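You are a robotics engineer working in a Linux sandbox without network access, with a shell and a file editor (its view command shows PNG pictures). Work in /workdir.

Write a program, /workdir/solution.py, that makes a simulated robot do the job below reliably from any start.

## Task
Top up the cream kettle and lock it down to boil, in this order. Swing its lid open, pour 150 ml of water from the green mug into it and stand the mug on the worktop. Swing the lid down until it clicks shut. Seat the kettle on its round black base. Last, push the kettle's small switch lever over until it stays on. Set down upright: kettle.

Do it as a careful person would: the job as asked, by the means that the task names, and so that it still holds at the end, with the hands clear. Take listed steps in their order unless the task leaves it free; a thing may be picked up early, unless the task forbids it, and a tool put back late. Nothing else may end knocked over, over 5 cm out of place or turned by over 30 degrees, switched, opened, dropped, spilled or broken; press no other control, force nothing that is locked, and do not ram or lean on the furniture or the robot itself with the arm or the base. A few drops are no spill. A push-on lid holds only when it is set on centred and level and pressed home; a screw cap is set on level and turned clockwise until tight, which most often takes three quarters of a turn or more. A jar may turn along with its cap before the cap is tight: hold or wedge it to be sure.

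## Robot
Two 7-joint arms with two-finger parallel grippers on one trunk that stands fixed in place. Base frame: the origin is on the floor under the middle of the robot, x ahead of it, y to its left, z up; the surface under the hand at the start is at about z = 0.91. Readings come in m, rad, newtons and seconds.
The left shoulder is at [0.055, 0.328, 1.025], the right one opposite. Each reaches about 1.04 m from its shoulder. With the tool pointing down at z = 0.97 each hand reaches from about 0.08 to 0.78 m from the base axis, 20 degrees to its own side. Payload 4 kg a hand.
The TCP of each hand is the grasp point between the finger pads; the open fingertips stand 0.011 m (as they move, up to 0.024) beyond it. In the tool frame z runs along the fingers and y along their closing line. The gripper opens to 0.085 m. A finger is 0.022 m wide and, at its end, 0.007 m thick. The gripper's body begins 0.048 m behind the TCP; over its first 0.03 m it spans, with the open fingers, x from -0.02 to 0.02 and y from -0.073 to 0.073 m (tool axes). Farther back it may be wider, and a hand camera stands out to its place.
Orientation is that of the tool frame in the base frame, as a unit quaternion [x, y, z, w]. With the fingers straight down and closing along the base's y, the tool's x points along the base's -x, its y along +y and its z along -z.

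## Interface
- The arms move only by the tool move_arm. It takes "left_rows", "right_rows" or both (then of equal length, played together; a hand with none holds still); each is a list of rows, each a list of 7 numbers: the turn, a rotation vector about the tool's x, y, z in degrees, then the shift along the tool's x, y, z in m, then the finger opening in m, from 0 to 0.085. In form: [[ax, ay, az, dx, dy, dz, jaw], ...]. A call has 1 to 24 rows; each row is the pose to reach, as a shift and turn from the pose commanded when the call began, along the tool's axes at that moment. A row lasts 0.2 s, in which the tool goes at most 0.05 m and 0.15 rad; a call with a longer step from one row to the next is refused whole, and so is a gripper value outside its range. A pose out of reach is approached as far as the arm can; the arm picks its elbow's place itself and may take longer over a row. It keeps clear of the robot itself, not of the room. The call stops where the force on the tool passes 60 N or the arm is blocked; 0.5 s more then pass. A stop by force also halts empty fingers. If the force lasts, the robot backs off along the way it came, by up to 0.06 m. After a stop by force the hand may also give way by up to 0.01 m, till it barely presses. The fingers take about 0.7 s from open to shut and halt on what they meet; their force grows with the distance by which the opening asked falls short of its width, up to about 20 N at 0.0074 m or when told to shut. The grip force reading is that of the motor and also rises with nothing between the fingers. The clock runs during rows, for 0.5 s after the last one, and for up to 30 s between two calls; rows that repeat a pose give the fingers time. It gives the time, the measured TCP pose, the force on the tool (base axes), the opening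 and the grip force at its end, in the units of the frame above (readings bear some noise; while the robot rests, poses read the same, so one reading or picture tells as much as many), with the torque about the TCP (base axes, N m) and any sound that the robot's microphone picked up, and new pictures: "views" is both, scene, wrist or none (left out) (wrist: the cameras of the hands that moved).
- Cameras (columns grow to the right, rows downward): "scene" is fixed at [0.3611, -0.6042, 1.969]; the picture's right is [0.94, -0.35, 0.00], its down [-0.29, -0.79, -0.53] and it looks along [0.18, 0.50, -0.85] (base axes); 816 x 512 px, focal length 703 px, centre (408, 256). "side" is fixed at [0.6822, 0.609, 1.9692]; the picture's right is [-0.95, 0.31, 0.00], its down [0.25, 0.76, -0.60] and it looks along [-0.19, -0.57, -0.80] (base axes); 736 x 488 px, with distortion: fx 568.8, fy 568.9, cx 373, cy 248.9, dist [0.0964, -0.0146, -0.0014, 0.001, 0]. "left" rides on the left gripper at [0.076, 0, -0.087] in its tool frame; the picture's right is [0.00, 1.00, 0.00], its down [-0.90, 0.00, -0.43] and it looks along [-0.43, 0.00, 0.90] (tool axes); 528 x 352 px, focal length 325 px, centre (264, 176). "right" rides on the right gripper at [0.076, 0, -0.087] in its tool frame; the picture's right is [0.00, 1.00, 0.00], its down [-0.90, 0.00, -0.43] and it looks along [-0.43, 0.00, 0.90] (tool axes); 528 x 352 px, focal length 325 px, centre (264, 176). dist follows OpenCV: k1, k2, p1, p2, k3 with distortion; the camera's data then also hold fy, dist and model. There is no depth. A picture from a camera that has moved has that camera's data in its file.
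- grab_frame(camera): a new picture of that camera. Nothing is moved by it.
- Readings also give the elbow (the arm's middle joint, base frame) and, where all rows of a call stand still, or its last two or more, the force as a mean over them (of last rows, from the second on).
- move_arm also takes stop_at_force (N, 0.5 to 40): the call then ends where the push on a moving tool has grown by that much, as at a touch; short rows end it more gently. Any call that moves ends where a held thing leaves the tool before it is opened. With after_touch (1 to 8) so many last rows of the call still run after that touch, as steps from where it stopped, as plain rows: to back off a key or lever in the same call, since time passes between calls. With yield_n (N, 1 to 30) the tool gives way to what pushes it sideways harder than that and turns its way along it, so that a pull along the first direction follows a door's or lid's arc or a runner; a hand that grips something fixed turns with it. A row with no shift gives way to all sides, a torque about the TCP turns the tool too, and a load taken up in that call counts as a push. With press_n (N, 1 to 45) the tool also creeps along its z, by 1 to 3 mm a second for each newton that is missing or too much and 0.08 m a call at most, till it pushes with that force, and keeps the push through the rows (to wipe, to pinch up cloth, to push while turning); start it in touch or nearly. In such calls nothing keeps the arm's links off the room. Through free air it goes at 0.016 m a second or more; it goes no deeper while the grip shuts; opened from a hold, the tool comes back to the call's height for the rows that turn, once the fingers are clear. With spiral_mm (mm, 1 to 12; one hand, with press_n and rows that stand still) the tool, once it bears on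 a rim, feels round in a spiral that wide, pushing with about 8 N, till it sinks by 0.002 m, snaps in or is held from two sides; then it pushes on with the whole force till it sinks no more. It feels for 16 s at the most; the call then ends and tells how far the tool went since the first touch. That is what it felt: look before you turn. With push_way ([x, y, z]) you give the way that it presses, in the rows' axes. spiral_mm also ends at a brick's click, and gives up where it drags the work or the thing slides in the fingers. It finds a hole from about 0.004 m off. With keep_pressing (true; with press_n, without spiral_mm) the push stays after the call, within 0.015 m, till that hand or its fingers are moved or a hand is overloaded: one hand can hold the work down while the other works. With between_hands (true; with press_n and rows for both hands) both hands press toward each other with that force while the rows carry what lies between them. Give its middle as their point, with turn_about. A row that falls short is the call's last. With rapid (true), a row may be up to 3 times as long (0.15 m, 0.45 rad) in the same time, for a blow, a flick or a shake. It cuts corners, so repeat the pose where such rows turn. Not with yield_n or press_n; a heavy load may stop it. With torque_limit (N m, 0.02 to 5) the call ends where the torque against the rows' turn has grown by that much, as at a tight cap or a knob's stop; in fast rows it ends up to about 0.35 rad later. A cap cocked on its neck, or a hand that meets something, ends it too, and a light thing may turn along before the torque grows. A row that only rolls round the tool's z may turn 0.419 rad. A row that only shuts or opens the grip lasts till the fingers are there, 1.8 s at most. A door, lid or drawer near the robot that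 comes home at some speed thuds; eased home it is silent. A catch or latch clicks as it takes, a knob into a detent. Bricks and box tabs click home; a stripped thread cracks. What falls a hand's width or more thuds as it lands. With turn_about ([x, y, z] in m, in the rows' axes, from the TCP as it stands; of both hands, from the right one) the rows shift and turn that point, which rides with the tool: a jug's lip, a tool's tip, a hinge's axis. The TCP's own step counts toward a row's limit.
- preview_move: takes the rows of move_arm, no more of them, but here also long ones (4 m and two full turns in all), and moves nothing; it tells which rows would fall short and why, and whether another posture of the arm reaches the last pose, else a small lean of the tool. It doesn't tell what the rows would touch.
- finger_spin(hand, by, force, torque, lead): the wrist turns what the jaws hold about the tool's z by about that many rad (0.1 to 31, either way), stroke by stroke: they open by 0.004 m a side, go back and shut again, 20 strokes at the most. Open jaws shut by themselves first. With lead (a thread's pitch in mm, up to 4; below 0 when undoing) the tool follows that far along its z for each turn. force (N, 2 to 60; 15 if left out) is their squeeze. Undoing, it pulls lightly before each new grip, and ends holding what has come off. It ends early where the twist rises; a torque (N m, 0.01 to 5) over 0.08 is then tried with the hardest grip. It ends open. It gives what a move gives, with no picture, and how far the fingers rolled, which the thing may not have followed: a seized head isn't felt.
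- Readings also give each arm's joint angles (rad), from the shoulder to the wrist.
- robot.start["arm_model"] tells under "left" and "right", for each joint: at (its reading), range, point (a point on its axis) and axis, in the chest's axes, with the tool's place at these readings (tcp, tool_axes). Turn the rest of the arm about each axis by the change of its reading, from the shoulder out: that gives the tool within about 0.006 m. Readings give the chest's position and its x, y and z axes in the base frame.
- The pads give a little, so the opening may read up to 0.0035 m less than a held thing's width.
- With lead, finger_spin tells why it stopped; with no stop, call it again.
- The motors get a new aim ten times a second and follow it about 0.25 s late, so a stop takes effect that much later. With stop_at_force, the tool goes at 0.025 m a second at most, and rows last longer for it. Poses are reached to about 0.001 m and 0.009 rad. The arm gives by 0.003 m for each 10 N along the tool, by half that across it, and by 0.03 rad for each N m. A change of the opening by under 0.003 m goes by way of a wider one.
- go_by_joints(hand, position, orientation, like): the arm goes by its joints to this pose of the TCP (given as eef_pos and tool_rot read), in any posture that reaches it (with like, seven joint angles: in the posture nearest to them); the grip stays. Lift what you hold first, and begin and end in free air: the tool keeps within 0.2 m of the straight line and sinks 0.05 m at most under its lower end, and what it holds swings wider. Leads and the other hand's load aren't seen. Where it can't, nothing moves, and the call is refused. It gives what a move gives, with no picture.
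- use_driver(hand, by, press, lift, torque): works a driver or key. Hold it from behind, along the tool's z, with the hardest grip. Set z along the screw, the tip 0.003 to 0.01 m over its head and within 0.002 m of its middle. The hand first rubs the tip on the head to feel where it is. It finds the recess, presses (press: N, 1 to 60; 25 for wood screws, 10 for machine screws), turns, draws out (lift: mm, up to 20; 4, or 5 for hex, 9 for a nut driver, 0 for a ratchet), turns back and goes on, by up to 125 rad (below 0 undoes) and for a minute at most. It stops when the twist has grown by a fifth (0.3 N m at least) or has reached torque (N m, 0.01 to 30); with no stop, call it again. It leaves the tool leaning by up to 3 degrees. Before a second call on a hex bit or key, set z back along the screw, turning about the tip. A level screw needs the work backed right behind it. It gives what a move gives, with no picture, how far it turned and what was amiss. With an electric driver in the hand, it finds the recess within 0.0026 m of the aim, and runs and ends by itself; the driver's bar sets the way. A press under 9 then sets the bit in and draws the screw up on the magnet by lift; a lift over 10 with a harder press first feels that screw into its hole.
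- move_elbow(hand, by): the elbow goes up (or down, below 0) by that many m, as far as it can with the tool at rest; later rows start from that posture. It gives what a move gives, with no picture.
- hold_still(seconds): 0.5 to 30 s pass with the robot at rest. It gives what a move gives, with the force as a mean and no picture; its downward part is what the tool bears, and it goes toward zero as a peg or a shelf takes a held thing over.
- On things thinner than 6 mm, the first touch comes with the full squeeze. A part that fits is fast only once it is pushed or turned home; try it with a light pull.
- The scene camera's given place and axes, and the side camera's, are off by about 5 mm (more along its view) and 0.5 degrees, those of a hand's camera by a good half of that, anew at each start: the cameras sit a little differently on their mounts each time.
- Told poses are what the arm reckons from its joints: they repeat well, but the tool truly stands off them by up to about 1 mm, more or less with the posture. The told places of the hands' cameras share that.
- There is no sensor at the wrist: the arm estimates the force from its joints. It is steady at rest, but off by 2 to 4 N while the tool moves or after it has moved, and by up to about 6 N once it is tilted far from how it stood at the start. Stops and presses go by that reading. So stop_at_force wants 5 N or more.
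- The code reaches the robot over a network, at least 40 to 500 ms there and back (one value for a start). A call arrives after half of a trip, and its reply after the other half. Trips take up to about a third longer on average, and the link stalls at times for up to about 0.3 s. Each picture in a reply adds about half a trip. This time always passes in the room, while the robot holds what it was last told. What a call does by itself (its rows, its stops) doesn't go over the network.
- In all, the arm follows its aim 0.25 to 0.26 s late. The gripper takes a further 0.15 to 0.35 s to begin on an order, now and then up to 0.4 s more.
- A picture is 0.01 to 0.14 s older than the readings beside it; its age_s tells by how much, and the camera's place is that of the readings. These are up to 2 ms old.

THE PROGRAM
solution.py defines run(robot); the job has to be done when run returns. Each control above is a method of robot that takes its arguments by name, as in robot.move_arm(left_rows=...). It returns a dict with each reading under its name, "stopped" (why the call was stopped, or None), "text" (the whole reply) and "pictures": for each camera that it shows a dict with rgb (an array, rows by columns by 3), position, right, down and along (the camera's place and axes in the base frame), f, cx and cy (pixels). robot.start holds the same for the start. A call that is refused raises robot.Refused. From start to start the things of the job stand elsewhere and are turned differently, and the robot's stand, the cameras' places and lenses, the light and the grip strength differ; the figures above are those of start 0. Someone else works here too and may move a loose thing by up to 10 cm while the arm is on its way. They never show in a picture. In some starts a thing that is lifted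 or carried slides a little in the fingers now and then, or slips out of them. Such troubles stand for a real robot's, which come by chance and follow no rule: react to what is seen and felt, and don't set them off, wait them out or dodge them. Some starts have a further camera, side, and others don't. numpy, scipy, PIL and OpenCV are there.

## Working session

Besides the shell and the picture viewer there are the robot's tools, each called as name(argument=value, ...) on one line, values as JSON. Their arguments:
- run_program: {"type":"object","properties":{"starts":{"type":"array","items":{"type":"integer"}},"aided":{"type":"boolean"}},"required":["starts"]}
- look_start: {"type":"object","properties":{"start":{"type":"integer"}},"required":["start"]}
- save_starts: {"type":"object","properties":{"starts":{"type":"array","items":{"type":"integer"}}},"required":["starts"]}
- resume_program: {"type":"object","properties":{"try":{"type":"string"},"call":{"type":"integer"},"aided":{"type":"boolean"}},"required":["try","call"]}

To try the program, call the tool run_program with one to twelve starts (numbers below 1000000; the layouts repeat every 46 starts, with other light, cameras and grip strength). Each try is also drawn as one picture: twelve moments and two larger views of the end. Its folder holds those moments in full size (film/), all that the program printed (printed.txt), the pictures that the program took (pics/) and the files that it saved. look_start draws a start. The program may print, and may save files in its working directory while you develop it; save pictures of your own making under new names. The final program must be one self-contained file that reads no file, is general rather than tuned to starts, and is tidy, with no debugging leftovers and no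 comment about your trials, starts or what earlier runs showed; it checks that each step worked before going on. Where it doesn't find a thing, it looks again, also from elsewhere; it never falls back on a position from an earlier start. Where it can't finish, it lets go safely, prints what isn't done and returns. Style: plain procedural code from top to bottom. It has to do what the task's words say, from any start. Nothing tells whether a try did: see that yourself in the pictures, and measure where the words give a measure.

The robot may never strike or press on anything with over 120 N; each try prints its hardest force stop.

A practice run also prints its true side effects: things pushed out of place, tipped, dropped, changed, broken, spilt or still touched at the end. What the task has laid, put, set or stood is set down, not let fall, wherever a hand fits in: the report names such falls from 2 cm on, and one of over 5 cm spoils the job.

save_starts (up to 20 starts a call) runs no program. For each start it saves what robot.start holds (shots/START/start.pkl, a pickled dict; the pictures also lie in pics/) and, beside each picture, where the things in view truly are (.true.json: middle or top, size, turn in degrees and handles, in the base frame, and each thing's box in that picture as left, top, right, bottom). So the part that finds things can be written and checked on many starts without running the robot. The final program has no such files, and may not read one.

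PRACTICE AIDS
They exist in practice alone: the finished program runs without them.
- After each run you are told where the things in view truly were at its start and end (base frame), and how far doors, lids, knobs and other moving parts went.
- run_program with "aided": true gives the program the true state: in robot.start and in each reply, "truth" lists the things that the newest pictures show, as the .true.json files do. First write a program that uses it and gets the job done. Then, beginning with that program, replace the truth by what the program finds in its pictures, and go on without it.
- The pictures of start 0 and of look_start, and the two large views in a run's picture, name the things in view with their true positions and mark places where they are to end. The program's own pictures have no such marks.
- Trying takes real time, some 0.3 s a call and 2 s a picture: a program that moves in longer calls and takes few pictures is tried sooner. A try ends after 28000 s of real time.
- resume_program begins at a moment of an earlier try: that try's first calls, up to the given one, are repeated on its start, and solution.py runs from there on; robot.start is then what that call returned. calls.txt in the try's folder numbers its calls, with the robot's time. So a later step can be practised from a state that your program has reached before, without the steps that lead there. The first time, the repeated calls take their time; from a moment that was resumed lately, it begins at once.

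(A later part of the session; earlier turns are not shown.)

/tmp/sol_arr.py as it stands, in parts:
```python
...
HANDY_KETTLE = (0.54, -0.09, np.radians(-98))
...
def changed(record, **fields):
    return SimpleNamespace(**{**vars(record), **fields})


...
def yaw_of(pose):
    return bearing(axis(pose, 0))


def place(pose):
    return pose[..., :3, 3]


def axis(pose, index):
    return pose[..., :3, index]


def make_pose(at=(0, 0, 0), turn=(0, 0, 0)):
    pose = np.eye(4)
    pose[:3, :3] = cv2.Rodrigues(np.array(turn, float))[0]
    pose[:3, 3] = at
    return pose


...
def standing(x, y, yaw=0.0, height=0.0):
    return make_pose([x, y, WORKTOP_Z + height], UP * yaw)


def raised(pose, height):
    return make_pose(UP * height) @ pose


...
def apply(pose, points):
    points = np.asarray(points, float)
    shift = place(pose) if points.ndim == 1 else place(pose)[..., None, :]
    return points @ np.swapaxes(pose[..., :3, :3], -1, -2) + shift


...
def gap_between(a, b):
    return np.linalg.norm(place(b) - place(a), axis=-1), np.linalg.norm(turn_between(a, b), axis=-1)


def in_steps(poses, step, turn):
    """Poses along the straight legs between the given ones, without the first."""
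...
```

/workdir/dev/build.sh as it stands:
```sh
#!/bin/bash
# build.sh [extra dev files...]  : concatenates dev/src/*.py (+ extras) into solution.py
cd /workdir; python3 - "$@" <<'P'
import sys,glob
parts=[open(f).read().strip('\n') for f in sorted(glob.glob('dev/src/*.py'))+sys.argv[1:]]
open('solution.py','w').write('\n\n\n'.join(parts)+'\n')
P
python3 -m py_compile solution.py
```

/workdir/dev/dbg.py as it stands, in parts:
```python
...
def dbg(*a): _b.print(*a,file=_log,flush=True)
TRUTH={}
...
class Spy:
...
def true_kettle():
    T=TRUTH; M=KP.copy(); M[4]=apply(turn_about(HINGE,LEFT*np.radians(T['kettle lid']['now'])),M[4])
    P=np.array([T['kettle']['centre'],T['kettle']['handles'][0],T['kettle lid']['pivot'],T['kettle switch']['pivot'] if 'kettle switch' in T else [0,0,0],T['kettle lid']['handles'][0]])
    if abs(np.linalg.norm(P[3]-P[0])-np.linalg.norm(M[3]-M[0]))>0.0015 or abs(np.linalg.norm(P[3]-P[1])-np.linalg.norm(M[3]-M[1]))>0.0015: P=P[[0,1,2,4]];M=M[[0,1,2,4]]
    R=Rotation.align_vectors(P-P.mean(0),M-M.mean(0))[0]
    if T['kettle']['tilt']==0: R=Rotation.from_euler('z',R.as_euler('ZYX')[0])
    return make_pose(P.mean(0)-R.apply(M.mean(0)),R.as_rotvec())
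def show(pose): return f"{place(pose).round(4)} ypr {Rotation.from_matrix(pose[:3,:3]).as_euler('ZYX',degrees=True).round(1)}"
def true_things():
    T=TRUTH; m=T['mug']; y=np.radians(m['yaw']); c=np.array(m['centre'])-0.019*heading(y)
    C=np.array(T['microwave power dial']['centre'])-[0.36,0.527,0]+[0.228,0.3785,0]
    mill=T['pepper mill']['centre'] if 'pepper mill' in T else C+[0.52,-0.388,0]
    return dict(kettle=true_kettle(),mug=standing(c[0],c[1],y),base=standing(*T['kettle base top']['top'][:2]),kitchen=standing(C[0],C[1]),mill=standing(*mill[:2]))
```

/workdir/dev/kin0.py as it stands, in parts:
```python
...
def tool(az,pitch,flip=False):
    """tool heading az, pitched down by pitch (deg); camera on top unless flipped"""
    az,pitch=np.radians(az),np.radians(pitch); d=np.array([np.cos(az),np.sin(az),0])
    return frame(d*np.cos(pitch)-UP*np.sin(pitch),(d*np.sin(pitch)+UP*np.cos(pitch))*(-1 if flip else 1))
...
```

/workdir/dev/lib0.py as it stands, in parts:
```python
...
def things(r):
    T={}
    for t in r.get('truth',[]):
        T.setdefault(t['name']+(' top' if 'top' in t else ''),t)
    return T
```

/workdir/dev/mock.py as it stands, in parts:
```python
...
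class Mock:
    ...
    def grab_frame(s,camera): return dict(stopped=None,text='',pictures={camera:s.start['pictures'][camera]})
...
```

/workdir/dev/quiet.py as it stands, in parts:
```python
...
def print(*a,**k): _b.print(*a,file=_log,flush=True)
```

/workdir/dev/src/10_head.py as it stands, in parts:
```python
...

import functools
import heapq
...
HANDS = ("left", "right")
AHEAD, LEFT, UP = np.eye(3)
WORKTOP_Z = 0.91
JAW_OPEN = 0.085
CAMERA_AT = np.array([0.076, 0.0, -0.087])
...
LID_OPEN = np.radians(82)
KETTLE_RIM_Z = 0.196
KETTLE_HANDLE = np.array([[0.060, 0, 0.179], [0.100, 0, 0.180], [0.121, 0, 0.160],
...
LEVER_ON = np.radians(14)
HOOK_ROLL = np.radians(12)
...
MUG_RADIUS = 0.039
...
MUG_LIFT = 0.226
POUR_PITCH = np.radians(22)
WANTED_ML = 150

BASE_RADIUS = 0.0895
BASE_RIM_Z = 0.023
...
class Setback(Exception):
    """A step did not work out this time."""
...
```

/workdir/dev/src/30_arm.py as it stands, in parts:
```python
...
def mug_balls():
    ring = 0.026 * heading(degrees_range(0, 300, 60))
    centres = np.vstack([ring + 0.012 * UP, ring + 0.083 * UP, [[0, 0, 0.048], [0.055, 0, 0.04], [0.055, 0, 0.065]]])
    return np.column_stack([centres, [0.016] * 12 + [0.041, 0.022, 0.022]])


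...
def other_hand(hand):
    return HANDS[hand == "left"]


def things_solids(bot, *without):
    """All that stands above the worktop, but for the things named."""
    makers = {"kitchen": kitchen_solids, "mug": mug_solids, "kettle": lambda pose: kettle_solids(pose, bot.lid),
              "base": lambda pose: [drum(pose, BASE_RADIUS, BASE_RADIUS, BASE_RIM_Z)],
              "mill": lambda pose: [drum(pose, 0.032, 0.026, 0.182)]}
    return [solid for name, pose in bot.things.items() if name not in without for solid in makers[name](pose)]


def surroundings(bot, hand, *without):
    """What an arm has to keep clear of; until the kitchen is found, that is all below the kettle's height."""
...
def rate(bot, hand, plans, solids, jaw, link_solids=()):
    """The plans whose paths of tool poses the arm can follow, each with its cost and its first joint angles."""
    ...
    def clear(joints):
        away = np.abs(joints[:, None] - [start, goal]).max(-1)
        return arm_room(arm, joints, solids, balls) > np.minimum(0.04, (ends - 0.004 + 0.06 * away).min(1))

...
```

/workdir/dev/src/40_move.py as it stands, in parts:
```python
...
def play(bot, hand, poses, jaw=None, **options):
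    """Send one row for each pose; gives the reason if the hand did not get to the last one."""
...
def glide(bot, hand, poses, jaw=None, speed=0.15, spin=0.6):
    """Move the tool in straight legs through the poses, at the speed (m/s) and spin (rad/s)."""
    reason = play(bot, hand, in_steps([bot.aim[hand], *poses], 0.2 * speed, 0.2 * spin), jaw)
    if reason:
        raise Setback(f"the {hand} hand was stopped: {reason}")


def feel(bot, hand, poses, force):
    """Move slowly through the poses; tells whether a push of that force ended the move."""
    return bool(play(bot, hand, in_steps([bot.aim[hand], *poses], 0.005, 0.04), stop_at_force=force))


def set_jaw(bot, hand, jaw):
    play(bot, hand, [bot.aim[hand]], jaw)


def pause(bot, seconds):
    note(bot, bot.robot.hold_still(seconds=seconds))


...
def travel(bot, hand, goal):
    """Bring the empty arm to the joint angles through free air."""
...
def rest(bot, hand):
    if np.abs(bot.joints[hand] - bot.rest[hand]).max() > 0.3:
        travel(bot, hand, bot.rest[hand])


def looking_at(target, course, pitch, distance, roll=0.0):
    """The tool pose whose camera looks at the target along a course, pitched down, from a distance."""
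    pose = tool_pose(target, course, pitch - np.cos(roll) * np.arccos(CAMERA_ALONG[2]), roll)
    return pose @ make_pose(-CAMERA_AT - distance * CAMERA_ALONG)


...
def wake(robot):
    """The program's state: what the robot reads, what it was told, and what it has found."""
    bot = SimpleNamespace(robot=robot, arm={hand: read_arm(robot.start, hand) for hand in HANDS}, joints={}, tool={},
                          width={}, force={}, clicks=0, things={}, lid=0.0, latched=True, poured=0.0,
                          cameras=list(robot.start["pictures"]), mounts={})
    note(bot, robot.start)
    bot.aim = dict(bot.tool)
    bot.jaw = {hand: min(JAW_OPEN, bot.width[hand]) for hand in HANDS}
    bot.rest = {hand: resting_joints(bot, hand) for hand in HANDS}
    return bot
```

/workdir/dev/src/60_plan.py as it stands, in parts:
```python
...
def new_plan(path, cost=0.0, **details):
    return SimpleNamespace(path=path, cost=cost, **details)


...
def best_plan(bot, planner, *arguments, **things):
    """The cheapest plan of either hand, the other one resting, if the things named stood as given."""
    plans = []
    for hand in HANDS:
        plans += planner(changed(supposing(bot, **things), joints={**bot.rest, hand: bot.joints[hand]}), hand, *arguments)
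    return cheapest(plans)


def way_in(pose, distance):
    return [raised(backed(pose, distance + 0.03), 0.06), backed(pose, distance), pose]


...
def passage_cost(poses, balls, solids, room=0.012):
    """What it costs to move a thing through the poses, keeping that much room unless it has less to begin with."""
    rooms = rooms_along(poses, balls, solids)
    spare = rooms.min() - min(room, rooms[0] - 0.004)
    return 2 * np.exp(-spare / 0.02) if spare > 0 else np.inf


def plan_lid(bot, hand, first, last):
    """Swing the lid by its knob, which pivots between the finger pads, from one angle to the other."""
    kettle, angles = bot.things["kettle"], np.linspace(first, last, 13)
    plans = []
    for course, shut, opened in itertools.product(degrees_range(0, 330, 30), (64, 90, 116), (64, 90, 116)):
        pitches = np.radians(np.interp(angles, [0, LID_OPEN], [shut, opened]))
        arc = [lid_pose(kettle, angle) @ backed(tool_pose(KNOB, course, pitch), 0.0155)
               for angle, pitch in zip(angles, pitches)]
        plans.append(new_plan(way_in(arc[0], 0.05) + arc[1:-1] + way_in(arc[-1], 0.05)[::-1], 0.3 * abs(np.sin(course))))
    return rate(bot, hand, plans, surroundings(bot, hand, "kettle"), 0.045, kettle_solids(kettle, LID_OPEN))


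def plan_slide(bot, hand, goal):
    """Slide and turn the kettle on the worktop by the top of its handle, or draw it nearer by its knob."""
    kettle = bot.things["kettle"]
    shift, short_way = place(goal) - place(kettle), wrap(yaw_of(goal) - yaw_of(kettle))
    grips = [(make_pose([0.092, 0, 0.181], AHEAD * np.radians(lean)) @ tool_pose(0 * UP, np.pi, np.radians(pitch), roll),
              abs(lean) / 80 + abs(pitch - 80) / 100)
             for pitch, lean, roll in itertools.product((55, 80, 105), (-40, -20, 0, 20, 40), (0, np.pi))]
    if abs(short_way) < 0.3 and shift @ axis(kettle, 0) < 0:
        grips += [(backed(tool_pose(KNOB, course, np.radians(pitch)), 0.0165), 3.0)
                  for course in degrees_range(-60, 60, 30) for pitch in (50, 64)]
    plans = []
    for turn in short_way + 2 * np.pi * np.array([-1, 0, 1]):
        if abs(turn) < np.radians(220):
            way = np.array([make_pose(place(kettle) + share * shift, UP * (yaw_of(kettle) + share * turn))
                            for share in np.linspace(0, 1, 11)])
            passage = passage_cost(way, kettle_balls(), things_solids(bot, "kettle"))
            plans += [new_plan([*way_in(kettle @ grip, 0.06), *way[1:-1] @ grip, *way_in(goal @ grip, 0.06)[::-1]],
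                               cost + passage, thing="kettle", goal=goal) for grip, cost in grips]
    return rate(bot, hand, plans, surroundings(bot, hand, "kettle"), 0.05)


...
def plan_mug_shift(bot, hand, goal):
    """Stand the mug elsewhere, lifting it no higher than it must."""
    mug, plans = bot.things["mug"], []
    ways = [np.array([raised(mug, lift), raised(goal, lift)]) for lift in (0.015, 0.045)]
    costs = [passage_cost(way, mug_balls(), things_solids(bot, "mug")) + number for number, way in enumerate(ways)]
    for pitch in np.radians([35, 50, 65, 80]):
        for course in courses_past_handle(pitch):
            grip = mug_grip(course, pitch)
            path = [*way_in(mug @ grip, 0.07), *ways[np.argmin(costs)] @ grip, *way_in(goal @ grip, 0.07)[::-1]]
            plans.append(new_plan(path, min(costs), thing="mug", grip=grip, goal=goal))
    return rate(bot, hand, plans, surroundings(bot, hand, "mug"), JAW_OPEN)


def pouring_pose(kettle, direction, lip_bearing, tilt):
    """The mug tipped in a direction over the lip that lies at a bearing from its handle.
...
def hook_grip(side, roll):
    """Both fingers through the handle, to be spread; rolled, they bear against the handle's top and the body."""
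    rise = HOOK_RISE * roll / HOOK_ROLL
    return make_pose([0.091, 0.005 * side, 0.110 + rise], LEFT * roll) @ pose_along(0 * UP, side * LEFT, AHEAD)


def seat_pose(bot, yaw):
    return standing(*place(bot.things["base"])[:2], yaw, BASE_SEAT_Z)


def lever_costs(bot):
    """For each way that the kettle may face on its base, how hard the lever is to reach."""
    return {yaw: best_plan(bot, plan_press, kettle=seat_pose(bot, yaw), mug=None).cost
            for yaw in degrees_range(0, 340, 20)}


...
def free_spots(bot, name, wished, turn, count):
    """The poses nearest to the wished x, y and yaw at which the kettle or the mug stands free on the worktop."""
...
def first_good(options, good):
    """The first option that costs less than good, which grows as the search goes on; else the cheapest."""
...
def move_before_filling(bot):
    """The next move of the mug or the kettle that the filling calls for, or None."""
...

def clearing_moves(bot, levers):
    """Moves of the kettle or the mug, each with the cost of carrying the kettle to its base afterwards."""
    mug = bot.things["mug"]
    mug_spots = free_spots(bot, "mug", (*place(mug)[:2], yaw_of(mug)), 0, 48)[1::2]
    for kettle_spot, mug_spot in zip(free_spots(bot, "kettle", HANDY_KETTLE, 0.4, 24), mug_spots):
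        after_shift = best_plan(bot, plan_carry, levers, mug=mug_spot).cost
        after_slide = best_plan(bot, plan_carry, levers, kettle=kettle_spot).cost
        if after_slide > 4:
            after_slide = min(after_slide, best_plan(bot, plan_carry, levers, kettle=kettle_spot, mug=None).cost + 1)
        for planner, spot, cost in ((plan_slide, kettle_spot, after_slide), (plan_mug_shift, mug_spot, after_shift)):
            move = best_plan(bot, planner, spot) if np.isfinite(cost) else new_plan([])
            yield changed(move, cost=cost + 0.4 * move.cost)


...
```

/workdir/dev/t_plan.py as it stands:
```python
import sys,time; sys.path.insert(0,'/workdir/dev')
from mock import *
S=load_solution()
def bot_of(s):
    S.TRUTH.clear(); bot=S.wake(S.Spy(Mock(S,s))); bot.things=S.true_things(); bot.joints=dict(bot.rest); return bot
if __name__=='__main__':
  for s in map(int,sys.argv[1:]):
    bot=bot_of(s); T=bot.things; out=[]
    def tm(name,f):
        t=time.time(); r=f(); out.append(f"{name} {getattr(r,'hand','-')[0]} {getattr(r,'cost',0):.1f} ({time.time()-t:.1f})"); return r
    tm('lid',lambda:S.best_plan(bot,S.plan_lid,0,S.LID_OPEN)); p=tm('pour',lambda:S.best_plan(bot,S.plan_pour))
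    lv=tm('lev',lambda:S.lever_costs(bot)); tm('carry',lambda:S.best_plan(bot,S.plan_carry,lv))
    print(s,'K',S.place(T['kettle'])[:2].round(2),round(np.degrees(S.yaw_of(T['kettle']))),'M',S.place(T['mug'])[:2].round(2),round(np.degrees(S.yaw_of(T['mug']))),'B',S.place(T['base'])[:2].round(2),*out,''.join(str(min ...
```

```bash
cd /workdir; python3 - <<'P'
f='/workdir/dev/src/60_plan.py'; s=open(f).read()
a=s.index('def clearing_moves')
s=s[:a]+'''def clearing_moves(bot, levers, name):
    """Moves of the kettle or the mug, each with the cost of carrying the kettle to its base afterwards."""
    mug = bot.things["mug"]
    if name == "mug":
        planner, spots = plan_mug_shift, free_spots(bot, name, (*place(mug)[:2], yaw_of(mug)), 0, 120)[3::3]
    else:
        planner, spots = plan_slide, free_spots(bot, name, HANDY_KETTLE, 0.4, 24)
    for spot in spots:
        cost = best_plan(bot, plan_carry, levers, **{name: spot}).cost
        if name == "kettle" and cost > 4:
            cost = min(cost, best_plan(bot, plan_carry, levers, kettle=spot, mug=None).cost + 1)
        move = best_plan(bot, planner, spot) if np.isfinite(cost) else new_plan([])
        yield changed(move, cost=cost + 0.4 * move.cost)


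def move_before_carrying(bot):
    """The next move of the mug or the kettle that the carrying calls for, or None."""
    levers = lever_costs(bot)
    at_once = best_plan(bot, plan_carry, levers).cost
    if at_once < 4:
        return None
    unhindered = best_plan(bot, plan_carry, levers, mug=None).cost
    for name in ("mug", "kettle") if unhindered < min(at_once - 0.8, 5) else ("kettle",):
        move = first_good(clearing_moves(bot, levers, name), 3.2)
        if move.cost < at_once:
            return move
    return None
'''
open(f,'w').write(s)
P
dev/build.sh dev/dbg.py; cd dev; export OMP_NUM_THREADS=1 OPENBLAS_NUM_THREADS=1; (timeout 570 python3 t_arr.py 25 12 > /tmp/a0.txt 2>&1 &  timeout 570 python3 t_arr.py 18 116 > /tmp/a1.txt 2>&1; wait); cat /tmp/a0.txt /tmp/a1.txt | sort -n; cat e4.py | head -60
```

```text
12 K(0.53,-0.13,-79) M(0.55,0.07,37) B(0.90,0.15) lid r1.1 pour r3.3 shut r1.0 Kr4.3(0.54,-0.14,-121) carry l3.9 press l0.5 15s
18 K(0.81,-0.24,171) M(0.54,0.01,79) B(0.81,0.08) Kr2.8 lid r1.2 pour l3.7 shut r1.3 Ml5.6(0.48,-0.04,79) carry l5.1 press r0.6 48s
25 K(0.50,-0.21,-67) M(0.44,0.27,15) B(0.91,0.08) Mr6.9 lid r1.0 pour r3.1 shut r1.1 Kr5.4(0.54,-0.14,-121) Ml4.7(0.70,0.23,40) carry l4.4 press l0.6 31s
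116 K(0.44,-0.26,162) M(0.43,0.07,17) B(0.73,0.09) Kr2.3 lid r0.9 pour r3.8 shut r0.9 Ml4.1(0.54,0.24,17) carry l3.8 press r0.7 45s
def k6(tag=''): dbg('      K',tag,show(true_kettle()))
def G_(*a,**k): assert glide(*a,**k),'glide'
def run(robot):
    bot=wake(Spy(robot)); bot.things=true_things(); robot=bot.robot
    K=bot.things['kettle']; k6()
    K2=K@make_pose(turn=UP*np.radians(90))
    seq=[K@make_pose(turn=UP*np.radians(a)) for a in(0,15,30,45,60,75,90)]+[K2@make_pose(v) for v in([0.05,0,0],[0,0,0],[0,0.05,0],[0,0,0])]
    opts=[]
    for h in HANDS:
      for pitch in(70,80,90):
        for roll in(0,np.pi):
            G=tool_pose([0.092,0,0.181],np.pi,np.radians(pitch),roll)
            c,q,_=rate_paths(bot,h,[[backed(K@G,0.06)]+[k@G for k in seq]],surroundings(bot,h,['kettle']),hand_balls(0.05))
            opts.append((c[0],h,q[0],G))
    c,h,q,G=min(opts,key=lambda o:o[0]); assert c<9,'plan'; print(round(c,1),h,end=' ')
    set_jaw(bot,h,0.05)
    assert go_to(bot,h,backed(K@G,0.06),q),'route'; k6()
    G_(bot,h,[K@G],speed=0.06); set_jaw(bot,h,0); k6()
    for lift in(0,0.005):
      for part in([seq[1:4],seq[4:7]]+[[k] for k in seq[7:]]+[seq[6::-1]]):
        G_(bot,h,[raised(k@G,lift) for k in part],speed=0.04,spin=0.35); dbg('      K',show(np.linalg.inv(part[-1])@true_kettle()))
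    G_(bot,h,[K@G]); set_jaw(bot,h,0.05); G_(bot,h,[backed(K@G,0.06)]); k6()
```

```bash
cd /workdir; python3 - <<'P'
f='/workdir/dev/src/60_plan.py'; s=open(f).read()
s=s.replace('''itertools.product((55, 80, 105), (-40, -20, 0, 20, 40), (0, np.pi))]
    if abs(short_way) < 0.3 and shift @ axis(kettle, 0) < 0:''','''itertools.product(pitches, (-40, -20, 0, 20, 40), (0, np.pi))]
    if not bot.lid and abs(short_way) < 0.3 and shift @ axis(kettle, 0) < 0:''')
s=s.replace('''    grips = [(make_pose([0.092''','''    pitches = (30, 50) if bot.lid else (55, 80, 105)
    grips = [(make_pose([0.092''')
s=s.replace('''def plan_lid(''','''def plan_view(bot, hand, target, distance):
    """Hold the hand's camera over a point."""
    plans = [new_plan([looking_at(target, course, np.radians(pitch), distance)], abs(pitch - 75) / 30)
             for course in degrees_range(0, 330, 30) for pitch in (55, 75)]
    return rate(bot, hand, plans, surroundings(bot, hand), JAW_OPEN)


def plan_lid(''')
open(f,'w').write(s)
f='/workdir/dev/src/40_move.py'; s=open(f).read()
s=s.replace('''def feel(bot, hand, poses, force):''','''def feel(bot, hand, poses, force, speed=0.025):''').replace('0.005, 0.04), stop_at_force','0.2 * speed, 0.04), stop_at_force')
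s=s.replace('''clicks=0, things={}, lid=0.0, latched=True, poured=0.0,
                          cameras=list(robot.start["pictures"]), mounts={})''','''clicks=0, things={}, seen_close=set(), lid=0.0, lever=0.0,
                          poured=0.0, plan=None, cameras=list(robot.start["pictures"]), mounts={})''')
open(f,'w').write(s)
f='/workdir/dev/src/10_head.py'; s=open(f).read()
s=s.replace('HINGE =','KNOB_WIDTH = HANDLE_WIDTH = 0.0236\nHINGE =').replace('WANTED_ML = 150\n','WANTED_ML = 150\nSPARE_ML = 7\n')
open(f,'w').write(s)
P
cat > dev/src/70_job.py <<'E'
# ---------------------------------------------------------------- taking hold and letting go

def begin(bot, plan, name):
    """Bring a plan's hand to the first pose of its path."""
    if not np.isfinite(plan.cost):
        raise Setback(f"neither hand can get at the {name}")
    rest(bot, other_hand(plan.hand))
    set_jaw(bot, plan.hand, plan.jaw)
    travel(bot, plan.hand, plan.joints)


def inspect(bot, name):
    """Look at a thing from near by, unless it has not moved since that was last done."""
    if name not in bot.seen_close:
        plan = best_plan(bot, plan_view, place(bot.things[name]), 0.32 if name == "base" else 0.48)
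        begin(bot, plan, name)
        look(bot, plan.hand, name)


def reach(bot, plan, name):
    """Bring the hand to a plan's grip, looking on the way; gives the path, moved along with the thing."""
    planned = bot.things[name]
    begin(bot, plan, name)
    for stop in (1, 2):
        look(bot, plan.hand, name)
        distance, angle = gap_between(planned, bot.things[name])
        if distance > 0.025 or angle > 0.25:
            raise Setback(f"the {name} is not where it was")
        path = bot.things[name] @ np.linalg.inv(planned) @ plan.path
        bot.plan = plan
        if feel(bot, plan.hand, [path[stop]], 12):
            raise Setback(f"the hand met something on its way to the {name}")
    return path


def check_hold(bot, part, width):
    if abs(bot.width[bot.plan.hand] - width) > 0.005:
        raise Setback(f"the {part} is not between the fingers")


def pinch(bot, part, width):
    set_jaw(bot, bot.plan.hand, 0)
    check_hold(bot, part, width)


def let_go(bot):
    """Free the fingers of the hand that is at work, and draw it back."""
    plan, bot.plan = bot.plan, None
    if plan:
        set_jaw(bot, plan.hand, plan.jaw)
        glide(bot, plan.hand, way_in(bot.aim[plan.hand], 0.06)[1::-1], speed=0.08)


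def stand_back(bot):
    let_go(bot)
    for hand in HANDS:
        rest(bot, hand)


# ---------------------------------------------------------------- the mug

def take_mug(bot, plan):
    """Grip the mug where it stands; gives the grip as it turned out, and the water in the mug."""
    reach(bot, plan, "mug")
    pinch(bot, "mug", 2 * MUG_RADIUS)
    grip, water = gauge(bot, plan.hand, plan.grip)
    bot.things["mug"] = standing(*place(bot.tool[plan.hand] @ np.linalg.inv(grip))[:2], yaw_of(bot.things["mug"]))
    return grip, water


def carry_mug(bot, poses, grip):
    """Move the mug gently through the poses."""
    hand = bot.plan.hand
    steps = in_steps([bot.aim[hand] @ np.linalg.inv(grip), *poses], 0.001, 0.006)
    shares = np.linspace(0, 1, len(steps) // 12 + 4)[1:]
    eased = (len(steps) - 1) * np.sin(shares * np.pi / 2) ** 2
    glide(bot, hand, [steps[round(number)] @ grip for number in eased], speed=0.24, spin=0.72)
    check_hold(bot, "mug", 2 * MUG_RADIUS)


def stand_mug(bot, spot, grip):
    """Lower the mug until it stands at the spot, however it now sits in the fingers."""
    hand = bot.plan.hand
    carry_mug(bot, [raised(spot, 0.015)], grip)
    with contextlib.suppress(Setback):
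        grip, _ = gauge(bot, hand, grip)
    if not feel(bot, hand, [raised(spot, 0.004) @ grip], 8):
        feel(bot, hand, [raised(spot, -0.003) @ grip], 6, speed=0.006)
    bot.things["mug"] = spot


def shift_mug(bot, plan):
    grip, _ = take_mug(bot, plan)
    spot = bot.things["mug"]
    try:
        carry_mug(bot, [raised(spot, plan.lift)], grip)
        carry_mug(bot, [raised(plan.goal, plan.lift)], grip)
        spot = plan.goal
    finally:
        check_hold(bot, "mug", 2 * MUG_RADIUS)
        stand_mug(bot, spot, grip)


def tilt_that_keeps(water):
    """The tilt at which so many millilitres stay in the mug."""
    return np.radians(np.interp(water, [0, 11, 36, 65, 94, 125, 181, 200, 320], [88, 80, 74, 69, 64, 59, 50, 46, 15]))


def tip_mug(bot, grip, water, keep):
    """Tip the mug over the kettle in one even pour, till it keeps about so much of its water, and right it."""
    plan = bot.plan
    brim, last = tilt_that_keeps(water), tilt_that_keeps(keep) + POUR_LEAD
    steady = min(brim + 0.14, last)
    rows = np.cumsum([0, 2, brim / 0.08, 5, (last - steady) / 0.032 + 0.1, 3, (last - 0.3) / 0.135, 3, 2])
    tilts = np.interp(np.arange(1, rows[-1] + 1), rows, [0, 0.06, brim - 0.175, steady, last, last, 0.3, 0.05, 0])
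    poses = [pouring_pose(bot.things["kettle"], plan.direction, plan.lip, tilt) @ grip for tilt in tilts]
    for part in np.split(poses, [int(rows[2])]):
        if play(bot, plan.hand, part):
            raise Setback("the pouring was stopped")


def pour(bot):
    plan = best_plan(bot, plan_pour)
    if plan.cost > 5.5 and rearrange(bot, move_before_filling(bot)):
        return
    inspect(bot, "kettle")
    grip, water = take_mug(bot, plan)
    spot, keep = bot.things["mug"], water + bot.poured - WANTED_ML
    way = [raised(spot, MUG_LIFT), pouring_pose(bot.things["kettle"], plan.direction, plan.lip, 0)]
    try:
        carry_mug(bot, way[:1], grip)
        watch(bot, "kettle")
        carry_mug(bot, way[1:], grip)
        for _ in range(4):
            pause(bot, 1.5)
            grip, water = gauge(bot, plan.hand, grip)
            bot.poured = WANTED_ML + keep - water
            if bot.poured > WANTED_ML - SPARE_ML:
                break
            carry_mug(bot, way[1:], grip)
            tip_mug(bot, grip, water, keep)
    finally:
        check_hold(bot, "mug", 2 * MUG_RADIUS)
        carry_mug(bot, way[:1], grip)
        stand_mug(bot, spot, grip)


# ---------------------------------------------------------------- the kettle

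def slide_kettle(bot, plan):
    path = reach(bot, plan, "kettle")
    pinch(bot, "kettle", HANDLE_WIDTH)
    bot.seen_close.discard("kettle")
    drift = np.linspace(place(path[2]) - place(plan.path[2]), 0 * UP, len(path) - 4)
    way = np.array(path[2:-2])
    way[:, :3, 3] = place(np.array(plan.path[2:-2])) + drift
    glide(bot, plan.hand, way[1:], speed=0.05, spin=0.4)
    bot.things["kettle"] = plan.goal


def rearrange(bot, move):
    """Make the move, if there is one; tells whether there was."""
    if move:
        (slide_kettle if move.thing == "kettle" else shift_mug)(bot, move)
    return bool(move)


def swing_lid(bot, angle):
    plan = best_plan(bot, plan_lid, bot.lid, angle)
    path = reach(bot, plan, "kettle")
    pinch(bot, "lid's knob", KNOB_WIDTH)
    glide(bot, plan.hand, path[3:-3], speed=0.05, spin=0.5)
    feel(bot, plan.hand, [path[-3]], 12, speed=0.01)
    check_hold(bot, "lid's knob", KNOB_WIDTH)
    if angle > 0:
        bot.clicks = 0
    let_go(bot)
    look(bot, plan.hand, "kettle")


def open_lid(bot):
    if not rearrange(bot, move_before_filling(bot)):
        swing_lid(bot, LID_OPEN + LID_OVERRUN)


def shut_lid(bot):
    """Swing the lid down; one that is down without having clicked is raised again first."""
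    swing_lid(bot, -LID_OVERRUN if bot.lid else LID_OPEN + LID_OVERRUN)


def hooking_poses(kettle, side):
    """The tool's poses from the slack fingers in the handle to those that just bear the kettle."""
    return [kettle @ hook_grip(side, roll) for roll in np.linspace(0, HOOK_ROLL, 5)]


def seat_kettle(bot):
    if rearrange(bot, move_before_carrying(bot)):
        return
    inspect(bot, "base")
    plan = best_plan(bot, plan_carry, lever_costs(bot))
    path = reach(bot, plan, "kettle")
    hand, spot, way = plan.hand, bot.things["kettle"], [path[3], *plan.path[4:6]]
    set_jaw(bot, hand, JAW_OPEN)
    unladen = bot.force[hand][2]
    try:
        glide(bot, hand, [*hooking_poses(spot, plan.side), way[0]], speed=0.025, spin=0.15)
        if unladen - bot.force[hand][2] < 6:
            raise Setback("the kettle does not hang on the fingers")
        watch(bot, "base")
        glide(bot, hand, way[1:], speed=0.07, spin=0.3)
        spot = seat_pose(bot, plan.yaw)
    finally:
        lowering = hooking_poses(spot, plan.side)[::-1]
        glide(bot, hand, [raised(lowering[0], place(bot.aim[hand])[2] - place(lowering[0])[2])], speed=0.07, spin=0.3)
        glide(bot, hand, lowering, speed=0.015, spin=0.15)
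        bot.things["kettle"] = spot
    let_go(bot)
    look(bot, hand, "kettle")


def switch_on(bot):
    plan = best_plan(bot, plan_press)
    path = reach(bot, plan, "kettle")
    feel(bot, plan.hand, [raised(path[3], -0.016)], 12, speed=0.01)
    glide(bot, plan.hand, path[2::-1], speed=0.06)
    bot.plan = None
    look(bot, plan.hand, "kettle")


# ---------------------------------------------------------------- the job

def steps_left(bot):
    """The parts of the job that are not done, in their order."""
    filled = bot.poured > WANTED_ML - SPARE_ML
    seated = {"kettle", "base"} <= bot.seen_close and off_seat(bot, bot.things["kettle"]) < 0.006
    steps = [("open the lid", open_lid, filled or bot.lid),
             ("pour the water", pour, filled),
             ("shut the lid", shut_lid, filled and not bot.lid and bot.clicks),
             ("seat the kettle", seat_kettle, seated),
             ("switch it on", switch_on, bot.lever)]
    return [(words, step) for words, step, done in steps if not done]


def run(robot):
    bot = wake(robot)
    tries = collections.Counter()
    while True:
        words, step = "look at the worktop", None
        try:
            stand_back(bot)
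            survey(bot)
            if not steps_left(bot):
                print(f"Done, with {bot.poured:.0f} ml poured.")
                return
            words, step = steps_left(bot)[0]
            if tries[words] < TRIES:
                step(bot)
        except (Setback, robot.Refused) as trouble:
            print(f"Could not {words}: {trouble}")
        tries[words] += 1
        if tries[words] > TRIES:
            print("Not done:", ", ".join(words for words, _ in steps_left(bot)))
            return
E
python3 - <<'P'
f='/workdir/dev/src/10_head.py'; s=open(f).read()
s=s.replace('import functools','import collections\nimport contextlib\nimport functools').replace('KETTLE_RIM_Z =','LID_OVERRUN = np.radians(2)\nKETTLE_RIM_Z =').replace('WANTED_ML = 150\n','POUR_LEAD = np.radians(4)\nWANTED_ML = 150\n').replace('JAW_OPEN =','TRIES = 8\nJAW_OPEN =')
open(f,'w').write(s)
P
cat > dev/stub.py <<'E'
# ---- development only: vision by truth
_sys.path.insert(0,'/workdir/dev')
def off_seat(bot,k): return np.linalg.norm((place(k)-place(bot.things['base']))[:2])
def _state(bot):
    bot.lid=LID_OPEN*(TRUTH['kettle lid']['now']>40); bot.lever=LEVER_ON*(TRUTH.get('kettle switch',{'now':0})['now']>7)
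    dbg('    K',show(true_kettle()),'lid',TRUTH['kettle lid']['now'],'sw',TRUTH.get('kettle switch',{}).get('now'),'M',TRUTH['mug']['centre'],TRUTH['mug']['yaw'],TRUTH['mug']['tilt'])
def survey(bot):
    for c in bot.cameras: bot.robot.grab_frame(camera=c)
    T=true_things()
    for k in T:
        if k in bot.things and gap_between(T[k],bot.things[k])[0]>0.012: bot.seen_close.discard(k); dbg('    moved',k)
    bot.things=T; _state(bot)
def look(bot,hand,name):
    bot.robot.grab_frame(camera=hand); bot.things[name]=true_things()[name]; bot.seen_close.add(name); _state(bot)
def watch(bot,name):
    for c in bot.cameras: bot.robot.grab_frame(camera=c)
    if gap_between(true_things()[name],bot.things[name])[0]>0.012: raise Setback('moved')
def gauge(bot,hand,grip):
    import level
    c=dict(bot.robot.grab_frame(camera=hand)['pictures'][hand])
    for k in('position','right','down','along'): c[k]=np.array(c[k])
    M=bot.tool[hand]@np.linalg.inv(grip)
    p,z,x,e,e2,im=level.fit(c,apply(M,UP*0.095)); w=(0.089+z)*np.pi*0.035**2*1e6
    dbg('    gauge',p[:3]-apply(M,UP*0.095),np.degrees(p[3:]),'ml',w,x,'truth',TRUTH['mug']['centre'],TRUTH['mug']['tilt'],'exp',apply(M,[0.019,0,0.0475]))
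    return grip,w
E
cat > dev/spyrun.py <<'E'
_run=run
def run(robot):
    _run(Spy(robot))
E
dev/build.sh dev/dbg.py dev/stub.py dev/spyrun.py; grep -n "plan.lift\|lift" dev/src/60_plan.py
```

```text
95:    """Stand the mug elsewhere, lifting it no higher than it must."""
97:    ways = [np.array([raised(mug, lift), raised(goal, lift)]) for lift in (0.015, 0.045)]
```

```bash
cd /workdir; python3 - <<'P'
f='/workdir/dev/src/60_plan.py'; s=open(f).read()
s=s.replace('''    ways = [np.array([raised(mug, lift), raised(goal, lift)]) for lift in (0.015, 0.045)]
    costs = [passage_cost(way, mug_balls(), things_solids(bot, "mug")) + number for number, way in enumerate(ways)]
''','''    cost, lift = min((passage_cost([raised(mug, lift), raised(goal, lift)], mug_balls(), things_solids(bot, "mug")) + number,
                      lift) for number, lift in enumerate((0.015, 0.045)))
''')
s=s.replace('''            path = [*way_in(mug @ grip, 0.07), *ways[np.argmin(costs)] @ grip, *way_in(goal @ grip, 0.07)[::-1]]
            plans.append(new_plan(path, min(costs), thing="mug", grip=grip, goal=goal))''','''            up, down = ([*way_in(pose @ grip, 0.07), raised(pose @ grip, lift)] for pose in (mug, goal))
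            plans.append(new_plan(up + down[::-1], cost, thing="mug", grip=grip, lift=lift, goal=goal))''')
open(f,'w').write(s)
P
cat > dev/t_job.py <<'E'
# dry run of the whole job on the kinematic mock, with an ideal world
from t_plan import *
def dry(s):
    S.TRUTH.clear(); m=Mock(S,s); W=dict(water=200,lid=0,lever=0)
    def survey(bot):
        if not bot.things: bot.things=S.true_things()
    def look(bot,hand,name): bot.seen_close.add(name)
    def tip(bot,*a): S._tip(bot,*a); W['water']=50
    def swing(bot,a): S._swing(bot,a); bot.lid=S.LID_OPEN*(a>0); bot.clicks=a<0
    def sw(bot): S._sw(bot); bot.lever=1
    def note(bot,r):
        S._note(bot,r)
        for h in S.HANDS: bot.force[h]=np.array([0,0,-300*r[h+'_eef_pos'][2]])
        return r
    S.survey,S.look,S.watch,S.check_hold,S.gauge,S.tip_mug,S.swing_lid,S.switch_on,S.note=survey,look,lambda *a:0,lambda *a:0,lambda b,h,g:(g,W['water']),tip,swing,sw,note
    t=time.time(); print(s,end=' '); S.run(m); print('   sim',round(m.t),'cpu',round(time.time()-t),flush=True)
S._tip,S._swing,S._sw,S._note=S.tip_mug,S.swing_lid,S.switch_on,S.note
for s in map(int,sys.argv[1:]): dry(s)
E
dev/build.sh dev/dbg.py dev/stub.py dev/spyrun.py; cd dev; OMP_NUM_THREADS=1 timeout 500 python3 t_job.py 13 5 2>&1 | tail -30
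```

```text
13 Done, with 150 ml poured.
   sim 200 cpu 10
5 Done, with 150 ml poured.
   sim 168 cpu 7
```

```bash
cd /workdir; cat > dev/nopour.py <<'E'
_DRY=[0]; _gauge=gauge
def tip_mug(bot,*a): _DRY[0]=150
def gauge(bot,hand,grip):
    g,w=_gauge(bot,hand,grip); return g,w-_DRY[0]
E
dev/build.sh dev/dbg.py dev/stub.py dev/nopour.py dev/spyrun.py
```

```text
(no output)
```

run_program(starts=[13], aided=true)

```text
start 13: the program ran to its end; ended at 885 s after 387 calls; force stops 0; side effects: none; picture: runs/012_start13/film.png
truly, at the start (base frame, m): kettle lid middle [0.623, -0.276, 1.109], turned to -0.0 degrees (shut 0.0, open 82.0); mug middle [0.447, 0.22, 0.957], turned 132.0 degrees; kettle middle [0.613, -0.302, 1.008], turned -111.0 degrees; left kitchen unit worktop top [0.588, -0.097, 0.91], turned -90.0 degrees; kettle base top [0.642, 0.0, 0.927], turned -64.0 degrees; kettle switch middle [0.514, -0.29, 0.932], turned to -0.0 degrees (shut 0.0, open 14.0); microwave power dial middle [0.41, 0.427, 1.044], turned to 180.0 degrees (shut 0.0, open 180.0); microwave timer dial middle [0.41, 0.427, 0.947], turned to 0.0 degrees (shut 0.0, open 300.0); microwave door middle [0.438, 0.656, 0.991], turned to 0.0 degrees (shut 0.0, open 100.0)
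truly, at the end (base frame, m): kettle lid middle [0.605, -0.323, 1.166], turned to 82.0 degrees (shut 0.0, open 82.0); mug middle [0.545, 0.19, 0.957], turned 38.0 degrees; kettle middle [0.612, -0.302, 1.008], turned -110.0 degrees; left kitchen unit worktop top [0.588, -0.097, 0.91], turned -90.0 degrees; kettle base top [0.642, 0.0, 0.927], turned -64.0 degrees; kettle switch middle [0.513, -0.291, 0.932], turned to 0.0 degrees (shut 0.0, open 14.0); microwave power dial middle [0.41, 0.427, 1.044], turned to 180.0 degrees (shut 0.0, open 180.0); microwave timer dial middle [0.41, 0.427, 0.947], turned to 0.0 degrees (shut 0.0, open 300.0); microwave door middle [0.438, 0.656, 0.991], turned to 0.0 degrees (shut 0.0, open 100.0)
truly, parts that move: kettle lid turns from 0 (shut) to 82 (open) degrees: -0 at the start, -0 to 82 on the way, 82 at the end; kettle switch turns from 0 (shut) to 14 (open) degrees: -0 at the start, -0 to -0 on the way, 0 at the end; microwave power dial turns from 0 (shut) to 180 (open) degrees: 180 at the start, 180 to 180 on the way, 180 at the end; microwave timer dial turns from 0 (shut) to 300 (open) degrees: 0 at the start, 0 to 0 on the way, 0 at the end; microwave door turns from 0 (shut) to 100 (open) degrees: 0 at the start, 0 to 0 on the way, 0 at the end; tap spout turns from 0 (shut) to 60 (open) degrees: 0 at the start, 0 to 0 on the way, 0 at the end
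Not done: pour the water, shut the lid, seat the kettle, switch it on
```

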